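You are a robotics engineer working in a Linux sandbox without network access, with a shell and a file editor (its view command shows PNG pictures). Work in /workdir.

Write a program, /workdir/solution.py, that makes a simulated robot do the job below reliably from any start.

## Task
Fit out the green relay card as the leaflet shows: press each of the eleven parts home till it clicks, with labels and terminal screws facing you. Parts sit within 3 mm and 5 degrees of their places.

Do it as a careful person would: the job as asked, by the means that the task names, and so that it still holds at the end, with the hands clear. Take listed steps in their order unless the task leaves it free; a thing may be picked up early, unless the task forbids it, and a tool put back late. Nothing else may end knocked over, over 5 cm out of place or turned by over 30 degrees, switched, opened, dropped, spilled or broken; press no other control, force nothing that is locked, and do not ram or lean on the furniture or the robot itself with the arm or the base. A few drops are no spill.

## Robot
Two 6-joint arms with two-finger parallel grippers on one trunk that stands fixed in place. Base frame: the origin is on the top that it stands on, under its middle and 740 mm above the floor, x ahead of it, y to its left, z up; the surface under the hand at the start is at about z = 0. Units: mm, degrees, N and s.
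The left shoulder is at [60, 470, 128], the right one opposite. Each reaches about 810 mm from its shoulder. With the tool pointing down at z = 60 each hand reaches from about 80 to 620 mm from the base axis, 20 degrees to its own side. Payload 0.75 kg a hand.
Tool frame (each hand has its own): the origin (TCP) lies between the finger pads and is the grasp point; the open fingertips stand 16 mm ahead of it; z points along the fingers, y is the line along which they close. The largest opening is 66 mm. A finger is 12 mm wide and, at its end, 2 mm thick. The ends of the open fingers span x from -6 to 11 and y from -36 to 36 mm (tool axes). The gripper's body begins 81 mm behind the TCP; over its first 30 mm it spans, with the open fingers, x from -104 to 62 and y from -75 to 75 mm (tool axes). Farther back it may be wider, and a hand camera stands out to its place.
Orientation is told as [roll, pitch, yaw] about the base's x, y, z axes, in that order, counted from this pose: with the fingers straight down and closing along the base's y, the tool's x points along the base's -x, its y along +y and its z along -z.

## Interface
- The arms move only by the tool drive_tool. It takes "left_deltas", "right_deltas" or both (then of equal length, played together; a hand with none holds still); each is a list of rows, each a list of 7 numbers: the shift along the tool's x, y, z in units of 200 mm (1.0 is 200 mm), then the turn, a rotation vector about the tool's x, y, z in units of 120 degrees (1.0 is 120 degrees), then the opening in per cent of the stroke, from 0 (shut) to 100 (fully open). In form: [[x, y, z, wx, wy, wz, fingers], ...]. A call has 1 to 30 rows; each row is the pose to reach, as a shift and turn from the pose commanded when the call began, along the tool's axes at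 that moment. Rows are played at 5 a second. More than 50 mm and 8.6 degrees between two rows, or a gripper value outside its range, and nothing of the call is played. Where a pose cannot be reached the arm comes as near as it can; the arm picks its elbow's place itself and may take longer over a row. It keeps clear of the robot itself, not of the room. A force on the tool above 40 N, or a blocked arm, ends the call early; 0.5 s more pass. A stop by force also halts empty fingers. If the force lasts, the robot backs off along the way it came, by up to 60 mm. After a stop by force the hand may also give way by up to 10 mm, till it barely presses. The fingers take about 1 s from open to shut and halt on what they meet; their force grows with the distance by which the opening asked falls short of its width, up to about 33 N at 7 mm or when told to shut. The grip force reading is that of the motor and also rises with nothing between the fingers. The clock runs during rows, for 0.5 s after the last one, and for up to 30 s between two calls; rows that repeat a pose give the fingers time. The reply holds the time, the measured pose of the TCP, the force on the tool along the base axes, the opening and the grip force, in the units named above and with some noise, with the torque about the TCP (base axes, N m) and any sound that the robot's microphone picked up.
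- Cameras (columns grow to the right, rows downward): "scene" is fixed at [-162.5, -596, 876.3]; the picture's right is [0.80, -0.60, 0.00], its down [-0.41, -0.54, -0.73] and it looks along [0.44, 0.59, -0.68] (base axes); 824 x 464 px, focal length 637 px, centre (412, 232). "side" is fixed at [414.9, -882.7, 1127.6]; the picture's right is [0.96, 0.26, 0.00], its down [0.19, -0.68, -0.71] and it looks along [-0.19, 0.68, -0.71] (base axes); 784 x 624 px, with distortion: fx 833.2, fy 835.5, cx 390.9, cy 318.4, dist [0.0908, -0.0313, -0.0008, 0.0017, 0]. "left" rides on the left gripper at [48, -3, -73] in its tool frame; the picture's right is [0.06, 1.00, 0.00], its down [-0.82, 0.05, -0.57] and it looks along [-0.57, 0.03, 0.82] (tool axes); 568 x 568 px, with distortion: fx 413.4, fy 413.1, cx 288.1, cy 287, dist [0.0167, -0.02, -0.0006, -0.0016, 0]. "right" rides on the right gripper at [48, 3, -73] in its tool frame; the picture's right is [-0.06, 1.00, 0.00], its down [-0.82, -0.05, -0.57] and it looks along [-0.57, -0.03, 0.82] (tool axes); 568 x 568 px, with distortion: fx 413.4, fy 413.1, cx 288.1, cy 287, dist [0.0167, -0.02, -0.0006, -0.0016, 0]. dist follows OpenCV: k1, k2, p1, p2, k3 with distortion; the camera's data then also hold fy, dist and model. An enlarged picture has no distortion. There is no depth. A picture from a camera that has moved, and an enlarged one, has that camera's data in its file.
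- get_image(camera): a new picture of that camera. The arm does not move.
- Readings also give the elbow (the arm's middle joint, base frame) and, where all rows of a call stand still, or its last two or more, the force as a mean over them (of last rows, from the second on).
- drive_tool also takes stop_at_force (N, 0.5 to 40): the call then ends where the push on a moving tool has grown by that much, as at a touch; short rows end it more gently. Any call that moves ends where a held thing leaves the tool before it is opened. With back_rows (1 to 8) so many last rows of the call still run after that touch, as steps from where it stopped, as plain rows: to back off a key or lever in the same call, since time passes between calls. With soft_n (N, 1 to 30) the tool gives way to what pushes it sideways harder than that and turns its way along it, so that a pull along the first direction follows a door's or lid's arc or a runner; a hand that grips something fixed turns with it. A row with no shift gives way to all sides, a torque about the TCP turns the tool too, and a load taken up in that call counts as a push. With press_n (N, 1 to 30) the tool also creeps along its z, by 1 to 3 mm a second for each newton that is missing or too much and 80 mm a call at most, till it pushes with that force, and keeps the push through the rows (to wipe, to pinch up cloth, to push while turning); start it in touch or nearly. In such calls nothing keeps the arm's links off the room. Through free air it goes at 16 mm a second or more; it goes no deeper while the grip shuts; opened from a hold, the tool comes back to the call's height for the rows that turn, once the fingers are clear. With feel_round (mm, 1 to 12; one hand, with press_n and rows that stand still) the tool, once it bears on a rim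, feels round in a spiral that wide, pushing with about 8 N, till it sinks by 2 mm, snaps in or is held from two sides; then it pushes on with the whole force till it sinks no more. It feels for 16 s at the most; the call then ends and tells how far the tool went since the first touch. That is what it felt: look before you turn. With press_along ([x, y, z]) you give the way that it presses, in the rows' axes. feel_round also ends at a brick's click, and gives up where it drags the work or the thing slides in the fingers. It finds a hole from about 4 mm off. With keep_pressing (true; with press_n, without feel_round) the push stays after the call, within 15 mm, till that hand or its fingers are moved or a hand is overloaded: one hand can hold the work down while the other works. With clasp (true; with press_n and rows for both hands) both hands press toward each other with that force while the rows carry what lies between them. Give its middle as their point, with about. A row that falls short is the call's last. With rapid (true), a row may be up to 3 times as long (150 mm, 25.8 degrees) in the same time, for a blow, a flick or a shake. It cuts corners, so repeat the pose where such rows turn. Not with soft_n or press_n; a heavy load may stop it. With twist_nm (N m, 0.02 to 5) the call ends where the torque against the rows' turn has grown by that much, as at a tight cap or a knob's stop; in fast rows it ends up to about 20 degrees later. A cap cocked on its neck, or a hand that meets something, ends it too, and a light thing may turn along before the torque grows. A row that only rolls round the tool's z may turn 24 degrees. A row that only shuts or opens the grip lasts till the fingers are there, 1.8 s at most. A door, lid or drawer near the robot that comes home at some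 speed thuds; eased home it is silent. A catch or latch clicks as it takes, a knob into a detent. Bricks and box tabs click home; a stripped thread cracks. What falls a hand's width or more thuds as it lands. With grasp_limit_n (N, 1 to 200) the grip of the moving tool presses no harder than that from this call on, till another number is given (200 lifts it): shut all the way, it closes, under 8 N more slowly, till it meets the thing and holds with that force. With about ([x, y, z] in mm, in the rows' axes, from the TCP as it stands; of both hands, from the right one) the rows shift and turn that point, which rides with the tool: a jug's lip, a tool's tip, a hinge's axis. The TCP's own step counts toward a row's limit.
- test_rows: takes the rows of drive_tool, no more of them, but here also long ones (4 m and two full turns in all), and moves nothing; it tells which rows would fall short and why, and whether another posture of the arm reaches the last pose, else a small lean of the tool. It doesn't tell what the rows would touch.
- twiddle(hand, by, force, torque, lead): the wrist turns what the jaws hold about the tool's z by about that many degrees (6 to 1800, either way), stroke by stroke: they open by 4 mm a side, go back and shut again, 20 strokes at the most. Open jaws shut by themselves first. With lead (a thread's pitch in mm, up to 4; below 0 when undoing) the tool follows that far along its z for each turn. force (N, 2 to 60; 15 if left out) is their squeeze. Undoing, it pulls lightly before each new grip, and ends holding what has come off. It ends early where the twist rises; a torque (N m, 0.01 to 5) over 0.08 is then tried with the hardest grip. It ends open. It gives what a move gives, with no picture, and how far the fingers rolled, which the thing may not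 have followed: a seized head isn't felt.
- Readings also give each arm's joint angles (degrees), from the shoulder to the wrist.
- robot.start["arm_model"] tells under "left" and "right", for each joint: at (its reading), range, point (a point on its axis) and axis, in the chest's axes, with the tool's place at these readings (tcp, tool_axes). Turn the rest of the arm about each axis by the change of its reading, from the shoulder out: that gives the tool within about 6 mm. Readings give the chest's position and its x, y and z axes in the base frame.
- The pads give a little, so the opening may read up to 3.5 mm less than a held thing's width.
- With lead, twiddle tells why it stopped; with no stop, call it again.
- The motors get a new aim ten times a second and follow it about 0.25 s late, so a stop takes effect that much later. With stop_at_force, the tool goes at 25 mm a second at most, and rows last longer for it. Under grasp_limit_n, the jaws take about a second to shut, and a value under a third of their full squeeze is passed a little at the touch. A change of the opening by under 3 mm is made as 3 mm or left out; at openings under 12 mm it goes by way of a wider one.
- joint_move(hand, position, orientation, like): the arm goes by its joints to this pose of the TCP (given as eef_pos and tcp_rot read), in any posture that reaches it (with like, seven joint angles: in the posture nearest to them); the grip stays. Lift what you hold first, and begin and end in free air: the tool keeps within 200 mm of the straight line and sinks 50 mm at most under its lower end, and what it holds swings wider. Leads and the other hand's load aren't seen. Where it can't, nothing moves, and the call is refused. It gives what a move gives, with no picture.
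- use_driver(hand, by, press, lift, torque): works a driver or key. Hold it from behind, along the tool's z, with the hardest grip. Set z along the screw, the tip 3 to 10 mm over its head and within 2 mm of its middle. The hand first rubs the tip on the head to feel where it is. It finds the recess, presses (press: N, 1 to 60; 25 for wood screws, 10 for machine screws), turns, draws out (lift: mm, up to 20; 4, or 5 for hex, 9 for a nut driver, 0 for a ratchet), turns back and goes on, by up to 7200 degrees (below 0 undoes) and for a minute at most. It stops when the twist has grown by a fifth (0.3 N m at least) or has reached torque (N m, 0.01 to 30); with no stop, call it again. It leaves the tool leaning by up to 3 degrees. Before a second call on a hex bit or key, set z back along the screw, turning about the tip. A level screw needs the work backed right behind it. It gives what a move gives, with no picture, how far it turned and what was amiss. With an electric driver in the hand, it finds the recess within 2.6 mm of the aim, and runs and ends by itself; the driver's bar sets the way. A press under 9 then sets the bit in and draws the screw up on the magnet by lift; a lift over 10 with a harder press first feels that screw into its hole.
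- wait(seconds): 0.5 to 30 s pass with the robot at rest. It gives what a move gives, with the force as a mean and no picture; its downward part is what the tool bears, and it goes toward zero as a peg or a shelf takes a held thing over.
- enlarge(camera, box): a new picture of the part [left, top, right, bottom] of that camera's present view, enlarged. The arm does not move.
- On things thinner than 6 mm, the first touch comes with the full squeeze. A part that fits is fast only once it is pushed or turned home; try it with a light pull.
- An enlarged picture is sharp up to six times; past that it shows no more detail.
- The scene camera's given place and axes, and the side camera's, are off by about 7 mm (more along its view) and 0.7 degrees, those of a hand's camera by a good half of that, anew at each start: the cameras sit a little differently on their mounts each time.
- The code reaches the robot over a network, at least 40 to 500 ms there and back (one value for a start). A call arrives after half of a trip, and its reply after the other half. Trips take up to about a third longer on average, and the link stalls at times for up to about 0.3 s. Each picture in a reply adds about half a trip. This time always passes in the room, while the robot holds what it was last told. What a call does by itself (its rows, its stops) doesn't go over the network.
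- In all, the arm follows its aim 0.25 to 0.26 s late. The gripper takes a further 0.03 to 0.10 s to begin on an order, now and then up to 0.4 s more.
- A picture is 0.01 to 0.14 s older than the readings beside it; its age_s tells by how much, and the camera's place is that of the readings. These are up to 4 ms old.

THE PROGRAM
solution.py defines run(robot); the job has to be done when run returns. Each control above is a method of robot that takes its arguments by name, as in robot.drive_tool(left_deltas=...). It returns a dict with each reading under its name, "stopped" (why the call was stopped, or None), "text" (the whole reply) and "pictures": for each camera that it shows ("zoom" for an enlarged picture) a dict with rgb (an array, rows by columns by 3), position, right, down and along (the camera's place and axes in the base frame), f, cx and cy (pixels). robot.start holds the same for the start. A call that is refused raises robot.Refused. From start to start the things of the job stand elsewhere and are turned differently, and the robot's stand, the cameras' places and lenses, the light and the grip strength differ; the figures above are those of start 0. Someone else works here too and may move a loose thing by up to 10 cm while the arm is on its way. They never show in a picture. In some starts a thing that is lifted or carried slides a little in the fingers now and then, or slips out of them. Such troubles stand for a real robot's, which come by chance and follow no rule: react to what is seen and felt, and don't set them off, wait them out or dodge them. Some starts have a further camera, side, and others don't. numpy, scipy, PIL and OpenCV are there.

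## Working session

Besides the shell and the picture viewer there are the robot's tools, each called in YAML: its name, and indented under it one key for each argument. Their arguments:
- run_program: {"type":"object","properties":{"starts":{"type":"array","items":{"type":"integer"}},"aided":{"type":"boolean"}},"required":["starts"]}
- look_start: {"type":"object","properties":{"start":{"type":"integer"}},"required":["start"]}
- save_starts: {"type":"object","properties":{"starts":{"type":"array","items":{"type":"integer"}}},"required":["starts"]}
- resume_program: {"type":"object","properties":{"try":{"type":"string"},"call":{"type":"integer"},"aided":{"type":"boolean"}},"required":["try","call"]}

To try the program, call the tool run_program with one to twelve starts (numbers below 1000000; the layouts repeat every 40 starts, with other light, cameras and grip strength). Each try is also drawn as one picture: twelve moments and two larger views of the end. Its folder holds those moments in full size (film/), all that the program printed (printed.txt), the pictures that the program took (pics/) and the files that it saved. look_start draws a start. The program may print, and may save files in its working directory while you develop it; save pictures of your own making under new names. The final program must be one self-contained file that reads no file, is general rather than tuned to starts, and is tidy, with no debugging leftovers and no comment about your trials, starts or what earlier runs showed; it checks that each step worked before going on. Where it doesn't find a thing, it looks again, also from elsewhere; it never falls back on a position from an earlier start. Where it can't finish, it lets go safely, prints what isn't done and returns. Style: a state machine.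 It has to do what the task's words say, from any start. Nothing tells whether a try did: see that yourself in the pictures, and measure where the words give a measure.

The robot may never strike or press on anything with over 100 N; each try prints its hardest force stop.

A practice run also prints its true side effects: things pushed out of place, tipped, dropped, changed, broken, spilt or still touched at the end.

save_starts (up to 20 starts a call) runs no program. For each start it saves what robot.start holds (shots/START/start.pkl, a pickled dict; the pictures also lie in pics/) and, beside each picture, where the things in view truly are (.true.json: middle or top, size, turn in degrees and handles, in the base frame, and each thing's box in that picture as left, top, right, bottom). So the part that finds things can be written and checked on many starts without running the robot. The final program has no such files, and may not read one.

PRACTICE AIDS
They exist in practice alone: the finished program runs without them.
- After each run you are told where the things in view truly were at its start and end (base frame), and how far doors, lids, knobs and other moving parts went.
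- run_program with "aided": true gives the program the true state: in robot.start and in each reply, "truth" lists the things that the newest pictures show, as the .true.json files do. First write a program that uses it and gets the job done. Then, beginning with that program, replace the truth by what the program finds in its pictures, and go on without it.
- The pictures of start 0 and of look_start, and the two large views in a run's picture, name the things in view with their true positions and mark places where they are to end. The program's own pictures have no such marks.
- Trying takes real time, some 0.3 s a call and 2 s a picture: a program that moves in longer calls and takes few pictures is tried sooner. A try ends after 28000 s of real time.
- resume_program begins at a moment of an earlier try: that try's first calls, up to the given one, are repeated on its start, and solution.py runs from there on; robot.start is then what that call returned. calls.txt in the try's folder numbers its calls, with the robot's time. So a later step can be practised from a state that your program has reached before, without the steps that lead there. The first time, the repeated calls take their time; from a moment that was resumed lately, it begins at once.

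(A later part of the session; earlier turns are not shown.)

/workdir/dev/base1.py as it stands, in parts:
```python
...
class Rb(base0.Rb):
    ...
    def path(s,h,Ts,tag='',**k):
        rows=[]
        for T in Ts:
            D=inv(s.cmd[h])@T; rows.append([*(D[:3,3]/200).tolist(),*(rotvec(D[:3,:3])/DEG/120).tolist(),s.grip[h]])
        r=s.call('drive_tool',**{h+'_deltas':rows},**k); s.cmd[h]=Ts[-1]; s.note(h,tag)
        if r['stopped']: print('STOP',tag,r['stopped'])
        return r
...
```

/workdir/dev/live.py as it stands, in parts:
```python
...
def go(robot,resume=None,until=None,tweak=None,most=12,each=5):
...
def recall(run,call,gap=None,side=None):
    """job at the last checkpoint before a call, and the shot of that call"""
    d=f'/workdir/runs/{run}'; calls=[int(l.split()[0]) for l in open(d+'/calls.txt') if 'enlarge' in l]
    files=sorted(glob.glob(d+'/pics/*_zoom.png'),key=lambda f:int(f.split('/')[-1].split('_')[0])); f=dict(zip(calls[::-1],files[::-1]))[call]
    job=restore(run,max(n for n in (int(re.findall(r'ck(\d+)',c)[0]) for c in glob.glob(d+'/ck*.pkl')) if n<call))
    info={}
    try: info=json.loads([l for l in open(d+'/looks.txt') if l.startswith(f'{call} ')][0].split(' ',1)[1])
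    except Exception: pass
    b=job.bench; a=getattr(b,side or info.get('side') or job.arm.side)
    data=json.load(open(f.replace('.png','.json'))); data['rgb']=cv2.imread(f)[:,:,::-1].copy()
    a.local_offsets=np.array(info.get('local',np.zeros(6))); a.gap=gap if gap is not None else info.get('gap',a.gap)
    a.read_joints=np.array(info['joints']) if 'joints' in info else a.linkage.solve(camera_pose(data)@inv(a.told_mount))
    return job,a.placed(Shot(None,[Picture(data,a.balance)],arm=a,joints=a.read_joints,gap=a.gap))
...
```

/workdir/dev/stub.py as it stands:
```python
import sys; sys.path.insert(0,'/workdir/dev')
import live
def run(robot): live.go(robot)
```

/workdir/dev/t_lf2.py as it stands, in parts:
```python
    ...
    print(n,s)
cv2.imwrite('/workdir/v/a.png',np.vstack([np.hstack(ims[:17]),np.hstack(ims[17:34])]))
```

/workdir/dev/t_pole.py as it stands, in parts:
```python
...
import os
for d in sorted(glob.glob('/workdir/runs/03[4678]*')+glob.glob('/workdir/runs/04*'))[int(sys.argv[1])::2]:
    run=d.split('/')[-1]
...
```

run_program:
  starts: [400,401,402,403,404,405,424,427]

```text
start 400: the program ran to its end; ended at 730 s after 441 calls; force stops 0; side effects: none; picture: runs/043_start400/film.png
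truly, at the start (base frame, mm): plug-in relay middle [412.0, 376.0, 21.0], turned -79.0 degrees; plug-in relay middle [170.0, 252.0, 21.0], turned 99.0 degrees; plug-in relay middle [200.0, 390.0, 21.0], turned -32.0 degrees; timer module middle [345.0, 341.0, 24.0], turned 84.0 degrees; processor module middle [376.0, 270.0, 11.0], turned 11.0 degrees; orange terminal block middle [366.0, -32.0, 12.0], turned -176.0 degrees; green terminal block middle [141.0, -98.0, 8.0], turned -123.0 degrees; grey terminal block middle [242.0, -202.0, 12.0], turned -157.0 degrees; red fuse middle [122.0, -1.0, 3.0], turned 149.0 degrees; beige fuse middle [167.0, -162.0, 3.0], turned -67.0 degrees; fuse cover middle [377.0, 117.0, 16.0], turned 30.0 degrees; clogged element middle [390.0, -440.0, 18.0], turned 90.0 degrees; leaflet middle [541.0, -560.0, 133.0], turned -90.0 degrees; scrap tray middle [280.0, -365.0, 15.0], turned -90.0 degrees; parts holder middle [310.0, -135.0, 7.0], turned -90.0 degrees
truly, at the end (base frame, mm): plug-in relay middle [310.0, 157.0, 41.0], turned -90.0 degrees; plug-in relay middle [310.0, 99.0, 41.0], turned -90.0 degrees; plug-in relay middle [310.0, -17.0, 41.0], turned -90.0 degrees; timer module middle [310.0, 41.0, 44.0], turned -90.0 degrees; processor module middle [252.0, 15.0, 27.0], turned -90.0 degrees; orange terminal block middle [189.0, 155.0, 31.0], turned -90.0 degrees; green terminal block middle [189.0, 90.0, 31.0], turned -90.0 degrees; grey terminal block middle [189.0, 5.0, 31.0], turned -90.0 degrees; red fuse middle [252.0, 145.0, 31.0], turned -90.0 degrees; beige fuse middle [252.0, 119.0, 31.0], turned 90.0 degrees; fuse cover middle [252.0, 132.0, 32.0], turned 90.0 degrees; clogged element middle [390.0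, -440.0, 18.0], turned 90.0 degrees; scrap tray middle [280.0, -365.0, 15.0], turned -90.0 degrees; leaflet middle [541.0, -560.0, 133.0], turned -90.0 degrees; parts holder middle [310.0, -135.0, 7.0], turned -90.0 degrees
All eleven parts are home.

start 401: the program ran to its end; ended at 946 s after 625 calls; force stops 1, the hardest at 42 N; side effects: none; picture: runs/043_start401/film.png
truly, at the start (base frame, mm): plug-in relay middle [94.0, 122.0, 21.0], turned -151.0 degrees; plug-in relay middle [506.0, 343.0, 21.0], turned 137.0 degrees; plug-in relay middle [385.0, 85.0, 21.0], turned 112.0 degrees; timer module middle [170.0, 350.0, 24.0], turned -11.0 degrees; processor module middle [151.0, 246.0, 11.0], turned 71.0 degrees; orange terminal block middle [353.0, -188.0, 12.0], turned 48.0 degrees; green terminal block middle [414.0, -4.0, 8.0], turned 122.0 degrees; grey terminal block middle [304.0, -209.0, 12.0], turned 82.0 degrees; red fuse middle [271.0, -74.0, 4.0], turned -176.0 degrees; beige fuse middle [358.0, -66.0, 3.0], turned 14.0 degrees; fuse cover middle [425.0, -213.0, 16.0], turned -122.0 degrees; parts holder middle [310.0, -135.0, 7.0], turned -90.0 degrees; leaflet middle [541.0, 70.0, 133.0], turned -90.0 degrees; scrap tray middle [280.0, -365.0, 15.0], turned -90.0 degrees; clogged element middle [390.0, -440.0, 18.0], turned 90.0 degrees
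truly, at the end (base frame, mm): plug-in relay middle [310.0, 157.0, 41.0], turned -90.0 degrees; plug-in relay middle [310.0, -17.0, 41.0], turned -90.0 degrees; plug-in relay middle [310.0, 99.0, 41.0], turned -90.0 degrees; timer module middle [310.0, 41.0, 44.0], turned -90.0 degrees; processor module middle [252.0, 15.0, 27.0], turned -90.0 degrees; orange terminal block middle [189.0, 155.0, 31.0], turned -90.0 degrees; green terminal block middle [189.0, 90.0, 31.0], turned -90.0 degrees; grey terminal block middle [189.0, 5.0, 31.0], turned -90.0 degrees; red fuse middle [252.0, 145.0, 31.0], turned -90.0 degrees; beige fuse middle [252.0, 119.0, 31.0], turned 90.0 degrees; fuse cover middle [252.0, 132.0, 32.0], turned -90.0 degrees; clogged element middle [390.0, -440.0, 18.0], turned 90.0 degrees; scrap tray middle [280.0, -365.0, 15.0], turned -90.0 degrees; leaflet middle [541.0, -560.0, 133.0], turned -90.0 degrees; parts holder middle [310.0, -135.0, 7.0], turned -90.0 degrees
orange terminal block: it no longer lies as it did
All eleven parts are home.

start 402: the program ran to its end; ended at 854 s after 492 calls; force stops 1, the hardest at 40 N; side effects: none; picture: runs/043_start402/film.png
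truly, at the start (base frame, mm): plug-in relay middle [178.0, 347.0, 21.0], turned 97.0 degrees; plug-in relay middle [293.0, 402.0, 21.0], turned -2.0 degrees; plug-in relay middle [403.0, 330.0, 21.0], turned -60.0 degrees; timer module middle [209.0, 435.0, 24.0], turned 101.0 degrees; processor module middle [308.0, 307.0, 11.0], turned 7.0 degrees; orange terminal block middle [382.0, -172.0, 12.0], turned 96.0 degrees; green terminal block middle [425.0, 28.0, 8.0], turned 157.0 degrees; grey terminal block middle [457.0, 245.0, 12.0], turned 44.0 degrees; red fuse middle [128.0, -50.0, 3.0], turned 113.0 degrees; beige fuse middle [445.0, 92.0, 3.0], turned -148.0 degrees; fuse cover middle [120.0, 82.0, 16.0], turned 21.0 degrees; clogged element middle [440.0, -390.0, 18.0], turned 90.0 degrees; leaflet middle [591.0, -510.0, 133.0], turned -90.0 degrees; scrap tray middle [330.0, -315.0, 15.0], turned -90.0 degrees; parts holder middle [360.0, -85.0, 7.0], turned -90.0 degrees
truly, at the end (base frame, mm): plug-in relay middle [360.0, 207.0, 41.0], turned -90.0 degrees; plug-in relay middle [360.0, 33.0, 41.0], turned -90.0 degrees; plug-in relay middle [360.0, 149.0, 41.0], turned -90.0 degrees; timer module middle [360.0, 91.0, 44.0], turned -90.0 degrees; processor module middle [302.0, 65.0, 27.0], turned -90.0 degrees; orange terminal block middle [239.0, 205.0, 31.0], turned -91.0 degrees; green terminal block middle [239.0, 140.0, 31.0], turned -90.0 degrees; grey terminal block middle [239.0, 55.0, 31.0], turned -90.0 degrees; red fuse middle [302.0, 195.0, 32.0], turned -90.0 degrees; beige fuse middle [302.0, 169.0, 31.0], turned -90.0 degrees; fuse cover middle [302.0, 182.0, 32.0], turned -90.0 degrees; clogged element middle [440.0, -390.0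, 18.0], turned 90.0 degrees; scrap tray middle [330.0, -315.0, 15.0], turned -90.0 degrees; leaflet middle [591.0, -510.0, 133.0], turned -90.0 degrees; parts holder middle [360.0, -85.0, 7.0], turned -90.0 degrees
All eleven parts are home.

start 403: the program ran to its end; ended at 823 s after 513 calls; force stops 0; side effects: none; picture: runs/043_start403/film.png
truly, at the start (base frame, mm): plug-in relay middle [214.0, 320.0, 21.0], turned 154.0 degrees; plug-in relay middle [96.0, 327.0, 21.0], turned -57.0 degrees; plug-in relay middle [324.0, 365.0, 21.0], turned 114.0 degrees; timer module middle [390.0, 27.0, 24.0], turned -128.0 degrees; processor module middle [374.0, 441.0, 11.0], turned -170.0 degrees; orange terminal block middle [432.0, -195.0, 12.0], turned -7.0 degrees; green terminal block middle [118.0, -218.0, 8.0], turned -64.0 degrees; grey terminal block middle [532.0, -207.0, 12.0], turned 90.0 degrees; red fuse middle [318.0, -235.0, 3.0], turned 107.0 degrees; beige fuse middle [319.0, -96.0, 3.0], turned 150.0 degrees; fuse cover middle [392.0, -296.0, 16.0], turned -116.0 degrees; parts holder middle [274.0, -140.0, 7.0], turned -86.0 degrees; leaflet middle [552.0, 62.0, 133.0], turned -90.0 degrees; scrap tray middle [280.0, -365.0, 15.0], turned -90.0 degrees; clogged element middle [390.0, -440.0, 18.0], turned 90.0 degrees
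truly, at the end (base frame, mm): plug-in relay middle [310.0, 99.0, 41.0], turned -90.0 degrees; plug-in relay middle [310.0, 157.0, 41.0], turned -90.0 degrees; plug-in relay middle [310.0, -17.0, 41.0], turned -90.0 degrees; timer module middle [310.0, 41.0, 44.0], turned -90.0 degrees; processor module middle [252.0, 15.0, 27.0], turned -90.0 degrees; orange terminal block middle [189.0, 155.0, 31.0], turned -90.0 degrees; green terminal block middle [189.0, 90.0, 31.0], turned -90.0 degrees; grey terminal block middle [189.0, 5.0, 31.0], turned -90.0 degrees; red fuse middle [252.0, 145.0, 31.0], turned 90.0 degrees; beige fuse middle [252.0, 119.0, 31.0], turned 90.0 degrees; fuse cover middle [252.0, 132.0, 32.0], turned -90.0 degrees; clogged element middle [390.0, -440.0, 18.0], turned 90.0 degrees; scrap tray middle [280.0, -365.0, 15.0], turned -90.0 degrees; leaflet middle [541.0, -560.0, 133.0], turned -90.0 degrees; parts holder middle [274.0, -140.0, 7.0], turned -86.0 degrees
All eleven parts are home.

start 404: the program ran to its end; ended at 823 s after 481 calls; force stops 0; side effects: none; picture: runs/043_start404/film.png
truly, at the start (base frame, mm): plug-in relay middle [135.0, 112.0, 21.0], turned 176.0 degrees; plug-in relay middle [199.0, 282.0, 21.0], turned -74.0 degrees; plug-in relay middle [384.0, 388.0, 21.0], turned -166.0 degrees; timer module middle [399.0, 332.0, 24.0], turned -153.0 degrees; processor module middle [464.0, 105.0, 11.0], turned -88.0 degrees; orange terminal block middle [415.0, 1.0, 12.0], turned 112.0 degrees; green terminal block middle [224.0, -166.0, 8.0], turned -21.0 degrees; grey terminal block middle [74.0, -61.0, 12.0], turned 70.0 degrees; red fuse middle [410.0, 154.0, 3.0], turned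 11.0 degrees; beige fuse middle [342.0, -187.0, 3.0], turned 129.0 degrees; fuse cover middle [412.0, -216.0, 16.0], turned -158.0 degrees; parts holder middle [360.0, -85.0, 7.0], turned -90.0 degrees; leaflet middle [591.0, 120.0, 133.0], turned -90.0 degrees; scrap tray middle [330.0, -315.0, 15.0], turned -90.0 degrees; clogged element middle [440.0, -390.0, 18.0], turned 90.0 degrees
truly, at the end (base frame, mm): plug-in relay middle [360.0, 207.0, 41.0], turned -90.0 degrees; plug-in relay middle [360.0, 149.0, 41.0], turned -90.0 degrees; plug-in relay middle [360.0, 33.0, 41.0], turned -90.0 degrees; timer module middle [360.0, 91.0, 44.0], turned -90.0 degrees; processor module middle [302.0, 65.0, 27.0], turned -90.0 degrees; orange terminal block middle [239.0, 205.0, 31.0], turned -90.0 degrees; green terminal block middle [239.0, 140.0, 31.0], turned -90.0 degrees; grey terminal block middle [239.0, 55.0, 31.0], turned -90.0 degrees; red fuse middle [302.0, 195.0, 31.0], turned -91.0 degrees; beige fuse middle [302.0, 169.0, 31.0], turned -90.0 degrees; fuse cover middle [302.0, 182.0, 32.0], turned 90.0 degrees; clogged element middle [440.0, -390.0, 18.0], turned 90.0 degrees; scrap tray middle [330.0, -315.0, 15.0], turned -90.0 degrees; leaflet middle [591.0, -510.0, 133.0], turned -90.0 degrees
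beige fuse: it no longer lies as it did
All eleven parts are home.

start 405: the program ran to its end; ended at 750 s after 474 calls; force stops 0; side effects: none; picture: runs/043_start405/film.png
truly, at the start (base frame, mm): plug-in relay middle [414.0, 351.0, 21.0], turned -105.0 degrees; plug-in relay middle [166.0, 268.0, 21.0], turned -31.0 degrees; plug-in relay middle [421.0, 221.0, 21.0], turned 63.0 degrees; timer module middle [334.0, 343.0, 24.0], turned 27.0 degrees; processor module middle [194.0, 459.0, 11.0], turned 148.0 degrees; orange terminal block middle [135.0, 97.0, 12.0], turned -87.0 degrees; green terminal block middle [471.0, -110.0, 8.0], turned 174.0 degrees; grey terminal block middle [104.0, 47.0, 12.0], turned -95.0 degrees; red fuse middle [200.0, 66.0, 3.0], turned -142.0 degrees; beige fuse middle [479.0, -219.0, 3.0], turned 38.0 degrees; fuse cover middle [365.0, -163.0, 16.0], turned 109.0 degrees; parts holder middle [360.0, -85.0, 7.0], turned -90.0 degrees; leaflet middle [581.0, 153.0, 133.0], turned -90.0 degrees; scrap tray middle [330.0, -315.0, 15.0], turned -90.0 degrees; clogged element middle [440.0, -390.0, 18.0], turned 90.0 degrees
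truly, at the end (base frame, mm): plug-in relay middle [360.0, 33.0, 41.0], turned -90.0 degrees; plug-in relay middle [360.0, 207.0, 41.0], turned -90.0 degrees; plug-in relay middle [360.0, 149.0, 41.0], turned -90.0 degrees; timer module middle [360.0, 91.0, 44.0], turned -90.0 degrees; processor module middle [302.0, 65.0, 27.0], turned -90.0 degrees; orange terminal block middle [239.0, 205.0, 31.0], turned -90.0 degrees; green terminal block middle [239.0, 140.0, 31.0], turned -90.0 degrees; grey terminal block middle [239.0, 55.0, 31.0], turned -90.0 degrees; red fuse middle [302.0, 195.0, 31.0], turned 90.0 degrees; beige fuse middle [302.0, 169.0, 31.0], turned 90.0 degrees; fuse cover middle [302.0, 182.0, 32.0], turned 90.0 degrees; clogged element middle [440.0, -390.0, 18.0], turned 90.0 degrees; scrap tray middle [330.0, -315.0, 15.0], turned -90.0 degrees; leaflet middle [591.0, -510.0, 133.0], turned -90.0 degrees
green terminal block: the fingers did not get hold of it
All eleven parts are home.

start 424: the program ran to its end; ended at 1015 s after 544 calls; force stops 0; side effects: none; picture: runs/043_start424/film.png
truly, at the start (base frame, mm): plug-in relay middle [142.0, 159.0, 21.0], turned 84.0 degrees; plug-in relay middle [444.0, 332.0, 21.0], turned 169.0 degrees; plug-in relay middle [380.0, 74.0, 21.0], turned 16.0 degrees; timer module middle [272.0, 398.0, 24.0], turned -124.0 degrees; processor module middle [295.0, 277.0, 11.0], turned 144.0 degrees; orange terminal block middle [330.0, -202.0, 12.0], turned 82.0 degrees; green terminal block middle [228.0, -167.0, 8.0], turned -178.0 degrees; grey terminal block middle [389.0, 218.0, 12.0], turned 148.0 degrees; red fuse middle [301.0, -65.0, 3.0], turned -17.0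 degrees; beige fuse middle [110.0, 110.0, 3.0], turned 179.0 degrees; fuse cover middle [264.0, -197.0, 16.0], turned 8.0 degrees; parts holder middle [277.0, -107.0, 7.0], turned -76.0 degrees; leaflet middle [541.0, 70.0, 133.0], turned -90.0 degrees; scrap tray middle [280.0, -365.0, 15.0], turned -90.0 degrees; clogged element middle [390.0, -440.0, 18.0], turned 90.0 degrees
truly, at the end (base frame, mm): plug-in relay middle [310.0, 157.0, 41.0], turned -90.0 degrees; plug-in relay middle [310.0, -17.0, 41.0], turned -90.0 degrees; plug-in relay middle [310.0, 99.0, 41.0], turned -90.0 degrees; timer module middle [310.0, 41.0, 44.0], turned -90.0 degrees; processor module middle [252.0, 15.0, 27.0], turned -90.0 degrees; orange terminal block middle [189.0, 155.0, 31.0], turned -90.0 degrees; green terminal block middle [189.0, 90.0, 31.0], turned -90.0 degrees; grey terminal block middle [189.0, 5.0, 31.0], turned -90.0 degrees; red fuse middle [252.0, 145.0, 31.0], turned 90.0 degrees; beige fuse middle [252.0, 119.0, 31.0], turned -90.0 degrees; fuse cover middle [252.0, 132.0, 32.0], turned 90.0 degrees; clogged element middle [390.0, -440.0, 18.0], turned 90.0 degrees; scrap tray middle [280.0, -365.0, 15.0], turned -90.0 degrees; leaflet middle [541.0, -560.0, 133.0], turned -90.0 degrees; parts holder middle [265.0, -119.0, 7.0], turned -76.0 degrees
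red fuse: the fingers did not get hold of it
green terminal block: the hand was stopped on its way: stopped in row 1 (left hand): the held thing left the tool; the commanded pose is now the measured one
All eleven parts are home.

start 427: the program ran to its end; ended at 804 s after 463 calls; force stops 0; side effects: none; picture: runs/043_start427/film.png
truly, at the start (base frame, mm): plug-in relay middle [143.0, 168.0, 21.0], turned 107.0 degrees; plug-in relay middle [155.0, 315.0, 21.0], turned -165.0 degrees; plug-in relay middle [330.0, 236.0, 21.0], turned 41.0 degrees; timer module middle [80.0, 195.0, 24.0], turned 105.0 degrees; processor module middle [252.0, 345.0, 11.0], turned 36.0 degrees; orange terminal block middle [185.0, -71.0, 12.0], turned 153.0 degrees; green terminal block middle [142.0, -122.0, 8.0], turned 64.0 degrees; grey terminal block middle [90.0, 13.0, 12.0], turned -64.0 degrees; red fuse middle [360.0, -5.0, 3.0], turned 111.0 degrees; beige fuse middle [525.0, -143.0, 3.0], turned -77.0 degrees; fuse cover middle [370.0, -234.0, 16.0], turned 148.0 degrees; parts holder middle [310.0, -135.0, 7.0], turned -90.0 degrees; leaflet middle [536.0, 109.0, 133.0], turned -87.0 degrees; scrap tray middle [280.0, -365.0, 15.0], turned -90.0 degrees
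truly, at the end (base frame, mm): plug-in relay middle [310.0, 157.0, 41.0], turned -90.0 degrees; plug-in relay middle [310.0, -17.0, 41.0], turned -90.0 degrees; plug-in relay middle [310.0, 99.0, 41.0], turned -90.0 degrees; timer module middle [310.0, 41.0, 44.0], turned -90.0 degrees; processor module middle [252.0, 15.0, 27.0], turned -90.0 degrees; orange terminal block middle [189.0, 155.0, 31.0], turned -90.0 degrees; green terminal block middle [189.0, 90.0, 31.0], turned -90.0 degrees; grey terminal block middle [189.0, 5.0, 31.0], turned -90.0 degrees; red fuse middle [252.0, 145.0, 32.0], turned -90.0 degrees; fuse cover middle [252.0, 132.0, 32.0], turned -90.0 degrees; clogged element middle [390.0, -440.0, 18.0], turned 90.0 degrees; scrap tray middle [280.0, -365.0, 15.0], turned -90.0 degrees; leaflet middle [541.0, -560.0, 133.0], turned -90.0 degrees; parts holder middle [310.0, -135.0, 7.0], turned -90.0 degrees
All eleven parts are home.
```

```bash
cd /workdir
cat > dev/last.py <<'E'
import sys,glob,cv2,numpy as np
# last.py RUN_START:f-1,f-2,z-1,z-5  (film frames / zoom pictures from the end)
rows=[]
for a in sys.argv[1:]:
    run,sel=a.split(':'); d='/workdir/runs/'+run.replace('_','_start')
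    F=sorted(glob.glob(d+'/film/*.png')); Z=sorted(glob.glob(d+'/pics/*_zoom.png'),key=lambda f:int(f.split('/')[-1].split('_')[0])); row=[]
    for s in sel.split(','):
        f=(F if s[0]=='f' else Z)[int(s[1:])]; im=cv2.imread(f); im=cv2.resize(im,(im.shape[1]*330//im.shape[0],330),interpolation=cv2.INTER_AREA)
        cv2.putText(im,run[4:]+' '+f.split('/')[-1][:-4],(4,14),0,.5,(0,255,255),1); row.append(im)
    rows.append(np.hstack(row))
w=max(r.shape[1] for r in rows)
cv2.imwrite('/workdir/v/a.png',np.vstack([np.pad(r,((0,0),(0,w-r.shape[1]),(0,0))) for r in rows]))
E
python dev/last.py 043_404:f-2,f-1 043_405:f-2,f-1 043_427:z-2,z-6,z-10,z-19; ls runs/043_start427/pics | wc -l
```

```text
150
```

View /workdir/v/a.png

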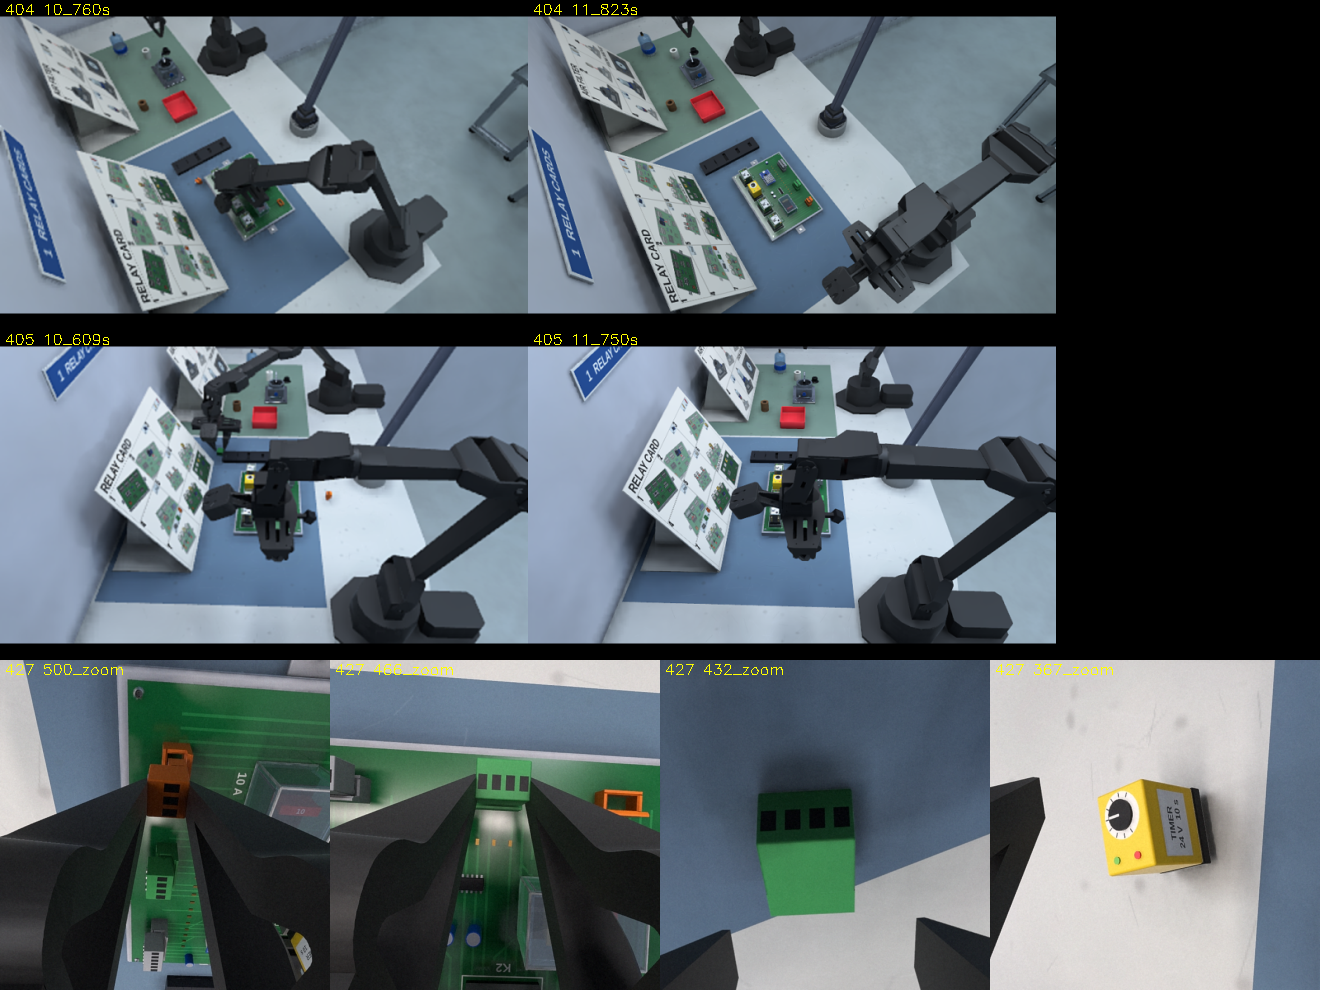

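```bash
cd /workdir; python dev/last.py 043_427:z-33,z-32,z-31,z-30
```

```text
(no output)
```

View /workdir/v/a.png

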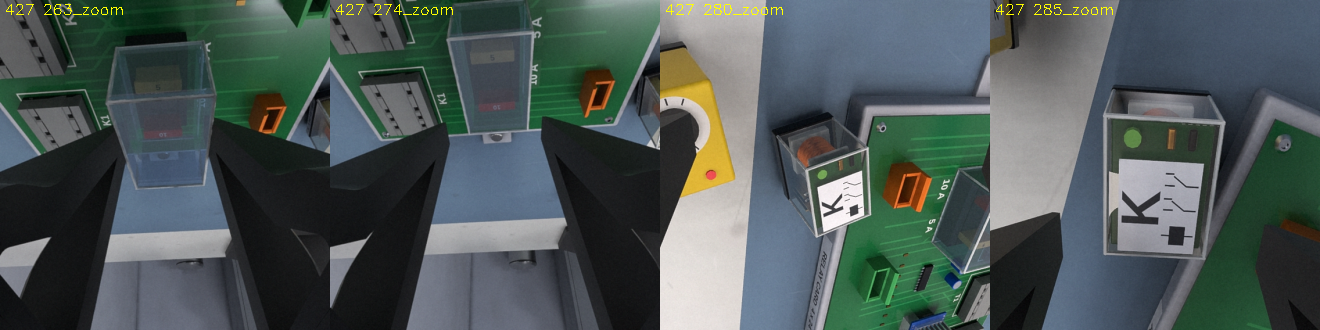

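run_program:
  starts: [406,407,408,409,410,411,412,413]

```text
start 406: the program ran to its end; ended at 1175 s after 596 calls; force stops 0; side effects: none; picture: runs/044_start406/film.png
truly, at the start (base frame, mm): plug-in relay middle [138.0, 268.0, 21.0], turned 91.0 degrees; plug-in relay middle [321.0, 279.0, 21.0], turned 93.0 degrees; plug-in relay middle [388.0, 57.0, 21.0], turned -178.0 degrees; timer module middle [67.0, 293.0, 24.0], turned 54.0 degrees; processor module middle [390.0, 289.0, 11.0], turned -105.0 degrees; orange terminal block middle [436.0, -259.0, 12.0], turned -4.0 degrees; green terminal block middle [224.0, -85.0, 8.0], turned 72.0 degrees; grey terminal block middle [141.0, -180.0, 12.0], turned -47.0 degrees; red fuse middle [398.0, -80.0, 3.0], turned -161.0 degrees; beige fuse middle [181.0, -133.0, 3.0], turned 98.0 degrees; fuse cover middle [146.0, -239.0, 16.0], turned -170.0 degrees; parts holder middle [310.0, -135.0, 7.0], turned -90.0 degrees; leaflet middle [536.0, 50.0, 133.0], turned -89.0 degrees; scrap tray middle [280.0, -365.0, 15.0], turned -90.0 degrees; clogged element middle [390.0, -440.0, 18.0], turned 90.0 degrees
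truly, at the end (base frame, mm): plug-in relay middle [310.0, 99.0, 41.0], turned -90.0 degrees; plug-in relay middle [310.0, -17.0, 41.0], turned -90.0 degrees; plug-in relay middle [310.0, 157.0, 41.0], turned -90.0 degrees; timer module middle [310.0, 41.0, 44.0], turned -90.0 degrees; processor module middle [252.0, 15.0, 27.0], turned -90.0 degrees; orange terminal block middle [189.0, 155.0, 31.0], turned -90.0 degrees; green terminal block middle [189.0, 90.0, 31.0], turned -90.0 degrees; grey terminal block middle [189.0, 5.0, 31.0], turned -90.0 degrees; red fuse middle [252.0, 145.0, 31.0], turned 90.0 degrees; beige fuse middle [252.0, 119.0, 31.0], turned 90.0 degrees; fuse cover middle [252.0, 132.0, 32.0], turned -90.0 degrees; clogged element middle [390.0, -440.0, 18.0], turned 90.0 degrees; scrap tray middle [280.0, -365.0, 15.0], turned -90.0 degrees; leaflet middle [541.0, -560.0, 133.0], turned -90.0 degrees; parts holder middle [310.0, -135.0, 7.0], turned -90.0 degrees
red fuse: it is not where it was thought to be
red fuse: it is not where it was thought to be
red fuse: it no longer lies as it did
red fuse: it no longer lies as it did
All eleven parts are home.

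start 407: the program ran to its end; ended at 864 s after 487 calls; force stops 0; side effects: none; picture: runs/044_start407/film.png
truly, at the start (base frame, mm): plug-in relay middle [350.0, 297.0, 21.0], turned 140.0 degrees; plug-in relay middle [340.0, 372.0, 21.0], turned -109.0 degrees; plug-in relay middle [113.0, 184.0, 21.0], turned 46.0 degrees; timer module middle [376.0, 202.0, 24.0], turned 123.0 degrees; processor module middle [157.0, 319.0, 11.0], turned -60.0 degrees; green terminal block middle [95.0, 48.0, 8.0], turned 158.0 degrees; grey terminal block middle [373.0, 19.0, 12.0], turned 168.0 degrees; red fuse middle [141.0, -16.0, 3.0], turned 164.0 degrees; beige fuse middle [380.0, 87.0, 3.0], turned 115.0 degrees; fuse cover middle [134.0, -147.0, 16.0], turned 124.0 degrees; clogged element middle [390.0, -440.0, 18.0], turned 90.0 degrees; leaflet middle [541.0, -560.0, 133.0], turned -90.0 degrees; scrap tray middle [280.0, -365.0, 15.0], turned -90.0 degrees; parts holder middle [310.0, -135.0, 7.0], turned -90.0 degrees
truly, at the end (base frame, mm): plug-in relay middle [310.0, -17.0, 41.0], turned -90.0 degrees; plug-in relay middle [310.0, 99.0, 41.0], turned -90.0 degrees; plug-in relay middle [310.0, 157.0, 41.0], turned -90.0 degrees; timer module middle [310.0, 41.0, 44.0], turned -90.0 degrees; processor module middle [252.0, 15.0, 27.0], turned -90.0 degrees; orange terminal block middle [189.0, 155.0, 31.0], turned -90.0 degrees; green terminal block middle [189.0, 90.0, 31.0], turned -90.0 degrees; grey terminal block middle [189.0, 5.0, 31.0], turned -90.0 degrees; red fuse middle [252.0, 145.0, 32.0], turned -89.0 degrees; beige fuse middle [252.0, 119.0, 31.0], turned -90.0 degrees; fuse cover middle [252.0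, 132.0, 32.0], turned 90.0 degrees; clogged element middle [390.0, -440.0, 18.0], turned 90.0 degrees; scrap tray middle [280.0, -365.0, 15.0], turned -90.0 degrees; leaflet middle [541.0, -560.0, 133.0], turned -90.0 degrees; parts holder middle [310.0, -135.0, 7.0], turned -90.0 degrees
All eleven parts are home.

start 408: the program ran to its end; ended at 759 s after 429 calls; force stops 0; side effects: none; picture: runs/044_start408/film.png
truly, at the start (base frame, mm): plug-in relay middle [244.0, 485.0, 21.0], turned 52.0 degrees; plug-in relay middle [342.0, 304.0, 21.0], turned 123.0 degrees; plug-in relay middle [202.0, 335.0, 21.0], turned 142.0 degrees; timer module middle [339.0, 371.0, 24.0], turned 164.0 degrees; processor module middle [340.0, 469.0, 11.0], turned 54.0 degrees; orange terminal block middle [126.0, -88.0, 12.0], turned -180.0 degrees; green terminal block middle [407.0, 86.0, 14.0], turned -164.0 degrees; grey terminal block middle [436.0, 230.0, 12.0], turned -21.0 degrees; red fuse middle [246.0, -21.0, 3.0], turned -103.0 degrees; beige fuse middle [445.0, 29.0, 3.0], turned -102.0 degrees; fuse cover middle [174.0, -37.0, 16.0], turned 108.0 degrees; parts holder middle [360.0, -85.0, 7.0], turned -90.0 degrees; leaflet middle [584.0, 99.0, 133.0], turned -93.0 degrees; scrap tray middle [330.0, -315.0, 15.0], turned -90.0 degrees
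truly, at the end (base frame, mm): plug-in relay middle [360.0, 207.0, 41.0], turned -90.0 degrees; plug-in relay middle [360.0, 33.0, 41.0], turned -90.0 degrees; plug-in relay middle [360.0, 149.0, 41.0], turned -90.0 degrees; timer module middle [360.0, 91.0, 44.0], turned -90.0 degrees; processor module middle [302.0, 65.0, 27.0], turned -90.0 degrees; orange terminal block middle [239.0, 205.0, 31.0], turned -90.0 degrees; green terminal block middle [239.0, 140.0, 31.0], turned -90.0 degrees; grey terminal block middle [239.0, 55.0, 31.0], turned -90.0 degrees; red fuse middle [302.0, 195.0, 31.0], turned 90.0 degrees; beige fuse middle [302.0, 169.0, 31.0], turned 90.0 degrees; fuse cover middle [302.0, 182.0, 32.0], turned 90.0 degrees; scrap tray middle [330.0, -315.0, 15.0], turned -90.0 degrees; clogged element middle [440.0, -390.0, 18.0], turned 90.0 degrees; leaflet middle [591.0, -510.0, 133.0], turned -90.0 degrees
All eleven parts are home.

start 409: the program ran to its end; ended at 798 s after 511 calls; force stops 0; side effects: none; picture: runs/044_start409/film.png
truly, at the start (base frame, mm): plug-in relay middle [453.0, 31.0, 21.0], turned 96.0 degrees; plug-in relay middle [458.0, 201.0, 21.0], turned -64.0 degrees; plug-in relay middle [156.0, 353.0, 21.0], turned 79.0 degrees; timer module middle [135.0, 266.0, 24.0], turned -155.0 degrees; processor module middle [196.0, 284.0, 11.0], turned -104.0 degrees; orange terminal block middle [204.0, -194.0, 12.0], turned 68.0 degrees; green terminal block middle [292.0, -276.0, 8.0], turned 16.0 degrees; grey terminal block middle [448.0, -248.0, 12.0], turned 123.0 degrees; red fuse middle [354.0, -202.0, 3.0], turned -83.0 degrees; beige fuse middle [316.0, -194.0, 3.0], turned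 -111.0 degrees; fuse cover middle [178.0, -89.0, 16.0], turned -56.0 degrees; parts holder middle [360.0, -135.0, 7.0], turned -90.0 degrees; leaflet middle [599.0, 96.0, 133.0], turned -90.0 degrees; scrap tray middle [330.0, -365.0, 15.0], turned -90.0 degrees; clogged element middle [440.0, -440.0, 18.0], turned 90.0 degrees
truly, at the end (base frame, mm): plug-in relay middle [360.0, -17.0, 41.0], turned -90.0 degrees; plug-in relay middle [360.0, 99.0, 41.0], turned -90.0 degrees; plug-in relay middle [360.0, 157.0, 41.0], turned -90.0 degrees; timer module middle [360.0, 41.0, 44.0], turned -90.0 degrees; processor module middle [302.0, 15.0, 27.0], turned -90.0 degrees; orange terminal block middle [239.0, 155.0, 31.0], turned -90.0 degrees; green terminal block middle [239.0, 90.0, 31.0], turned -90.0 degrees; grey terminal block middle [239.0, 5.0, 31.0], turned -90.0 degrees; red fuse middle [302.0, 145.0, 31.0], turned -90.0 degrees; beige fuse middle [302.0, 119.0, 31.0], turned 91.0 degrees; fuse cover middle [302.0, 132.0, 32.0], turned -90.0 degrees; scrap tray middle [330.0, -365.0, 15.0], turned -90.0 degrees; clogged element middle [440.0, -440.0, 18.0], turned 90.0 degrees; leaflet middle [591.0, -560.0, 133.0], turned -90.0 degrees; parts holder middle [360.0, -135.0, 7.0], turned -90.0 degrees
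All eleven parts are home.

start 410: the program ran to its end; ended at 971 s after 581 calls; force stops 0; side effects: none; picture: runs/044_start410/film.png
truly, at the start (base frame, mm): plug-in relay middle [119.0, 253.0, 21.0], turned 53.0 degrees; plug-in relay middle [236.0, 429.0, 21.0], turned 105.0 degrees; plug-in relay middle [412.0, 247.0, 21.0], turned 85.0 degrees; timer module middle [312.0, 342.0, 24.0], turned 127.0 degrees; processor module middle [430.0, 369.0, 11.0], turned -64.0 degrees; orange terminal block middle [112.0, -45.0, 12.0], turned 8.0 degrees; green terminal block middle [375.0, -192.0, 8.0], turned -99.0 degrees; grey terminal block middle [193.0, -78.0, 12.0], turned 156.0 degrees; red fuse middle [314.0, -178.0, 3.0], turned 179.0 degrees; beige fuse middle [258.0, -36.0, 3.0], turned 56.0 degrees; fuse cover middle [133.0, 39.0, 16.0], turned 72.0 degrees; parts holder middle [360.0, -85.0, 7.0], turned -90.0 degrees; leaflet middle [593.0, 156.0, 133.0], turned -88.0 degrees; scrap tray middle [330.0, -315.0, 15.0], turned -90.0 degrees
truly, at the end (base frame, mm): plug-in relay middle [360.0, 207.0, 41.0], turned -90.0 degrees; plug-in relay middle [360.0, 149.0, 41.0], turned -90.0 degrees; plug-in relay middle [360.0, 33.0, 41.0], turned -90.0 degrees; timer module middle [360.0, 91.0, 44.0], turned -90.0 degrees; processor module middle [302.0, 65.0, 27.0], turned -90.0 degrees; orange terminal block middle [239.0, 205.0, 31.0], turned -90.0 degrees; green terminal block middle [239.0, 140.0, 31.0], turned -90.0 degrees; grey terminal block middle [239.0, 55.0, 31.0], turned -90.0 degrees; red fuse middle [302.0, 195.0, 31.0], turned 91.0 degrees; beige fuse middle [302.0, 169.0, 31.0], turned 91.0 degrees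; fuse cover middle [302.0, 182.0, 32.0], turned -90.0 degrees; scrap tray middle [330.0, -315.0, 15.0], turned -90.0 degrees; clogged element middle [440.0, -390.0, 18.0], turned 90.0 degrees; leaflet middle [591.0, -510.0, 133.0], turned -90.0 degrees
fuse cover: it has slid too far in the fingers
relay: it no longer lies as it did
relay: it is not where it was thought to be
All eleven parts are home.

start 411: the program ran to its end; ended at 760 s after 483 calls; force stops 0; side effects: none; picture: runs/044_start411/film.png
truly, at the start (base frame, mm): plug-in relay middle [227.0, 275.0, 21.0], turned -117.0 degrees; plug-in relay middle [272.0, 383.0, 21.0], turned 146.0 degrees; plug-in relay middle [399.0, 237.0, 21.0], turned 13.0 degrees; timer module middle [118.0, 276.0, 24.0], turned -77.0 degrees; processor module middle [436.0, 395.0, 11.0], turned -23.0 degrees; orange terminal block middle [106.0, -74.0, 12.0], turned 23.0 degrees; green terminal block middle [220.0, -289.0, 8.0], turned 80.0 degrees; grey terminal block middle [337.0, -215.0, 12.0], turned 13.0 degrees; red fuse middle [346.0, 229.0, 3.0], turned 141.0 degrees; beige fuse middle [375.0, 179.0, 3.0], turned 98.0 degrees; fuse cover middle [139.0, -230.0, 16.0], turned 118.0 degrees; parts holder middle [310.0, -135.0, 7.0], turned -90.0 degrees; leaflet middle [541.0, 70.0, 133.0], turned -90.0 degrees; scrap tray middle [280.0, -365.0, 15.0], turned -90.0 degrees
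truly, at the end (base frame, mm): plug-in relay middle [310.0, 157.0, 41.0], turned -90.0 degrees; plug-in relay middle [310.0, 99.0, 41.0], turned -90.0 degrees; plug-in relay middle [310.0, -17.0, 41.0], turned -90.0 degrees; timer module middle [310.0, 41.0, 44.0], turned -90.0 degrees; processor module middle [252.0, 15.0, 27.0], turned -90.0 degrees; orange terminal block middle [189.0, 155.0, 31.0], turned -90.0 degrees; green terminal block middle [189.0, 90.0, 31.0], turned -90.0 degrees; grey terminal block middle [189.0, 5.0, 31.0], turned -90.0 degrees; red fuse middle [252.0, 145.0, 31.0], turned 90.0 degrees; beige fuse middle [252.0, 119.0, 31.0], turned 90.0 degrees; fuse cover middle [252.0, 132.0, 32.0], turned 90.0 degrees; clogged element middle [390.0, -440.0, 18.0], turned 90.0 degrees; scrap tray middle [280.0, -365.0, 15.0], turned -90.0 degrees; leaflet middle [541.0, -560.0, 133.0], turned -90.0 degrees; parts holder middle [310.0, -135.0, 7.0], turned -90.0 degrees
beige fuse: it no longer lies as it did
beige fuse: it is not where it was thought to be
All eleven parts are home.

start 412: the program ran to its end; ended at 4029 s after 1220 calls; force stops 0; side effects: none; picture: runs/044_start412/film.png
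truly, at the start (base frame, mm): plug-in relay middle [282.0, 276.0, 21.0], turned -123.0 degrees; plug-in relay middle [120.0, 316.0, 21.0], turned -31.0 degrees; plug-in relay middle [167.0, 193.0, 21.0], turned -155.0 degrees; timer module middle [355.0, 284.0, 24.0], turned 129.0 degrees; processor module middle [367.0, 511.0, 11.0], turned 67.0 degrees; orange terminal block middle [155.0, -54.0, 12.0], turned -98.0 degrees; green terminal block middle [198.0, -85.0, 8.0], turned 18.0 degrees; grey terminal block middle [107.0, -59.0, 12.0], turned 67.0 degrees; red fuse middle [179.0, 42.0, 3.0], turned -11.0 degrees; beige fuse middle [367.0, -27.0, 3.0], turned 139.0 degrees; fuse cover middle [125.0, 73.0, 16.0], turned -61.0 degrees; clogged element middle [440.0, -390.0, 18.0], turned 90.0 degrees; leaflet middle [591.0, -510.0, 133.0], turned -90.0 degrees; scrap tray middle [330.0, -315.0, 15.0], turned -90.0 degrees; leaflet middle [540.0, 213.0, 133.0], turned -86.0 degrees; parts holder middle [360.0, -85.0, 7.0], turned -90.0 degrees
truly, at the end (base frame, mm): plug-in relay middle [360.0, 33.0, 41.0], turned -90.0 degrees; plug-in relay middle [360.0, 207.0, 41.0], turned -90.0 degrees; plug-in relay middle [360.0, 149.0, 41.0], turned -90.0 degrees; timer module middle [360.0, 91.0, 44.0], turned -90.0 degrees; processor module middle [302.0, 65.0, 27.0], turned -90.0 degrees; orange terminal block middle [239.0, 205.0, 31.0], turned -90.0 degrees; green terminal block middle [239.0, 140.0, 31.0], turned -90.0 degrees; grey terminal block middle [239.0, 55.0, 31.0], turned -90.0 degrees; red fuse middle [302.0, 195.0, 32.0], turned -89.0 degrees; beige fuse middle [302.0, 168.0, 31.0], turned 90.0 degrees; fuse cover middle [302.0, 182.0,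 32.0], turned -90.0 degrees; scrap tray middle [330.0, -315.0, 15.0], turned -90.0 degrees; clogged element middle [440.0, -390.0, 18.0], turned 90.0 degrees; leaflet middle [591.0, -510.0, 133.0], turned -90.0 degrees; leaflet middle [540.0, 213.0, 133.0], turned -86.0 degrees
red fuse: it is not where it was thought to be
red fuse: it is nowhere to be seen
relay: it is nowhere to be seen
relay: it is nowhere to be seen
relay: it is nowhere to be seen
relay: it is nowhere to be seen
relay: it is nowhere to be seen
relay: it is nowhere to be seen
relay: it is nowhere to be seen
relay: it is nowhere to be seen
relay: it is nowhere to be seen
relay: it is nowhere to be seen
relay: it is not where it was thought to be
All eleven parts are home.

start 413: the program ran to its end; ended at 707 s after 450 calls; force stops 0; side effects: none; picture: runs/044_start413/film.png
truly, at the start (base frame, mm): plug-in relay middle [300.0, 398.0, 21.0], turned -14.0 degrees; plug-in relay middle [53.0, 206.0, 21.0], turned 63.0 degrees; plug-in relay middle [141.0, 146.0, 21.0], turned 33.0 degrees; timer module middle [303.0, 237.0, 24.0], turned -179.0 degrees; processor module middle [380.0, 250.0, 11.0], turned 83.0 degrees; orange terminal block middle [387.0, -161.0, 17.0], turned 171.0 degrees; green terminal block middle [494.0, -231.0, 12.0], turned -100.0 degrees; grey terminal block middle [124.0, -41.0, 12.0], turned 128.0 degrees; red fuse middle [305.0, -224.0, 3.0], turned -77.0 degrees; beige fuse middle [328.0, -100.0, 3.0], turned 137.0 degrees; fuse cover middle [125.0, -149.0, 16.0], turned -128.0 degrees; parts holder middle [310.0, -135.0, 7.0], turned -90.0 degrees; leaflet middle [541.0, 68.0, 133.0], turned -92.0 degrees; scrap tray middle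 [280.0, -365.0, 15.0], turned -90.0 degrees; clogged element middle [390.0, -440.0, 18.0], turned 90.0 degrees
truly, at the end (base frame, mm): plug-in relay middle [310.0, -17.0, 41.0], turned -90.0 degrees; plug-in relay middle [310.0, 157.0, 41.0], turned -90.0 degrees; plug-in relay middle [310.0, 99.0, 41.0], turned -90.0 degrees; timer module middle [310.0, 41.0, 44.0], turned -90.0 degrees; processor module middle [252.0, 15.0, 27.0], turned -90.0 degrees; orange terminal block middle [189.0, 155.0, 31.0], turned -90.0 degrees; green terminal block middle [189.0, 90.0, 31.0], turned -90.0 degrees; grey terminal block middle [189.0, 5.0, 31.0], turned -90.0 degrees; red fuse middle [252.0, 145.0, 31.0], turned 90.0 degrees; beige fuse middle [252.0, 119.0, 31.0], turned -90.0 degrees; fuse cover middle [252.0, 132.0, 32.0], turned 90.0 degrees; clogged element middle [390.0, -440.0, 18.0], turned 90.0 degrees; scrap tray middle [280.0, -365.0, 15.0], turned -90.0 degrees; leaflet middle [541.0, -560.0, 133.0], turned -90.0 degrees; parts holder middle [310.0, -136.0, 7.0], turned -90.0 degrees
relay: the hand was stopped on its way: stopped in row 10 (left hand): the held thing left the tool; the commanded pose is now the measured one
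All eleven parts are home.
```

```bash
cd /workdir
cp dev/stub.py solution.py; python dev/last.py 044_412:f0,f3,f5 044_412:f7,f9,f11
```

```text
(no output)
```

View /workdir/v/a.png

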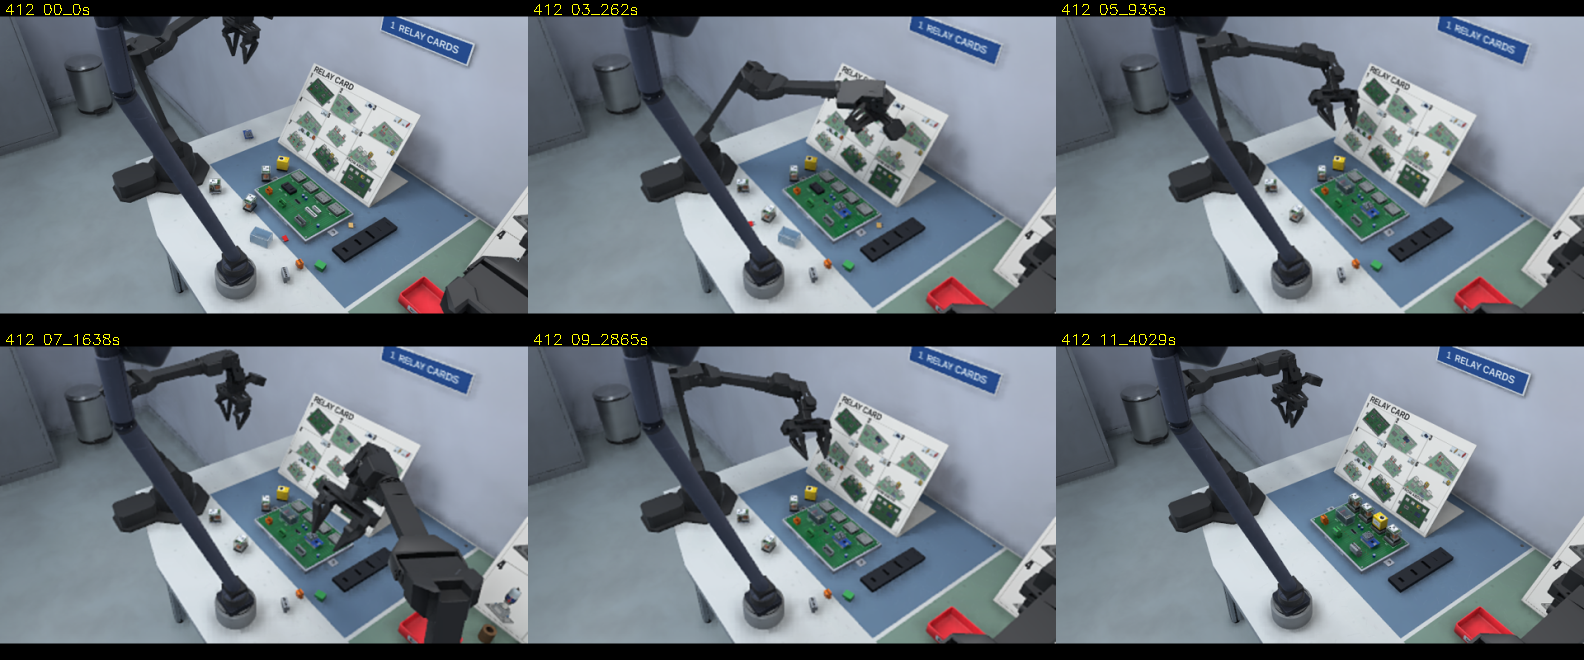

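```bash
cd /workdir; cat > solution.py <<'E'
import sys; sys.path.insert(0,'/workdir/dev')
import live
def run(robot): live.go(robot,most=4,until=lambda j: j.part and j.part.kind.name=='relay' and (j.mishaps or j.state.name=='PICK'))
E
```

```text
(no output)
```

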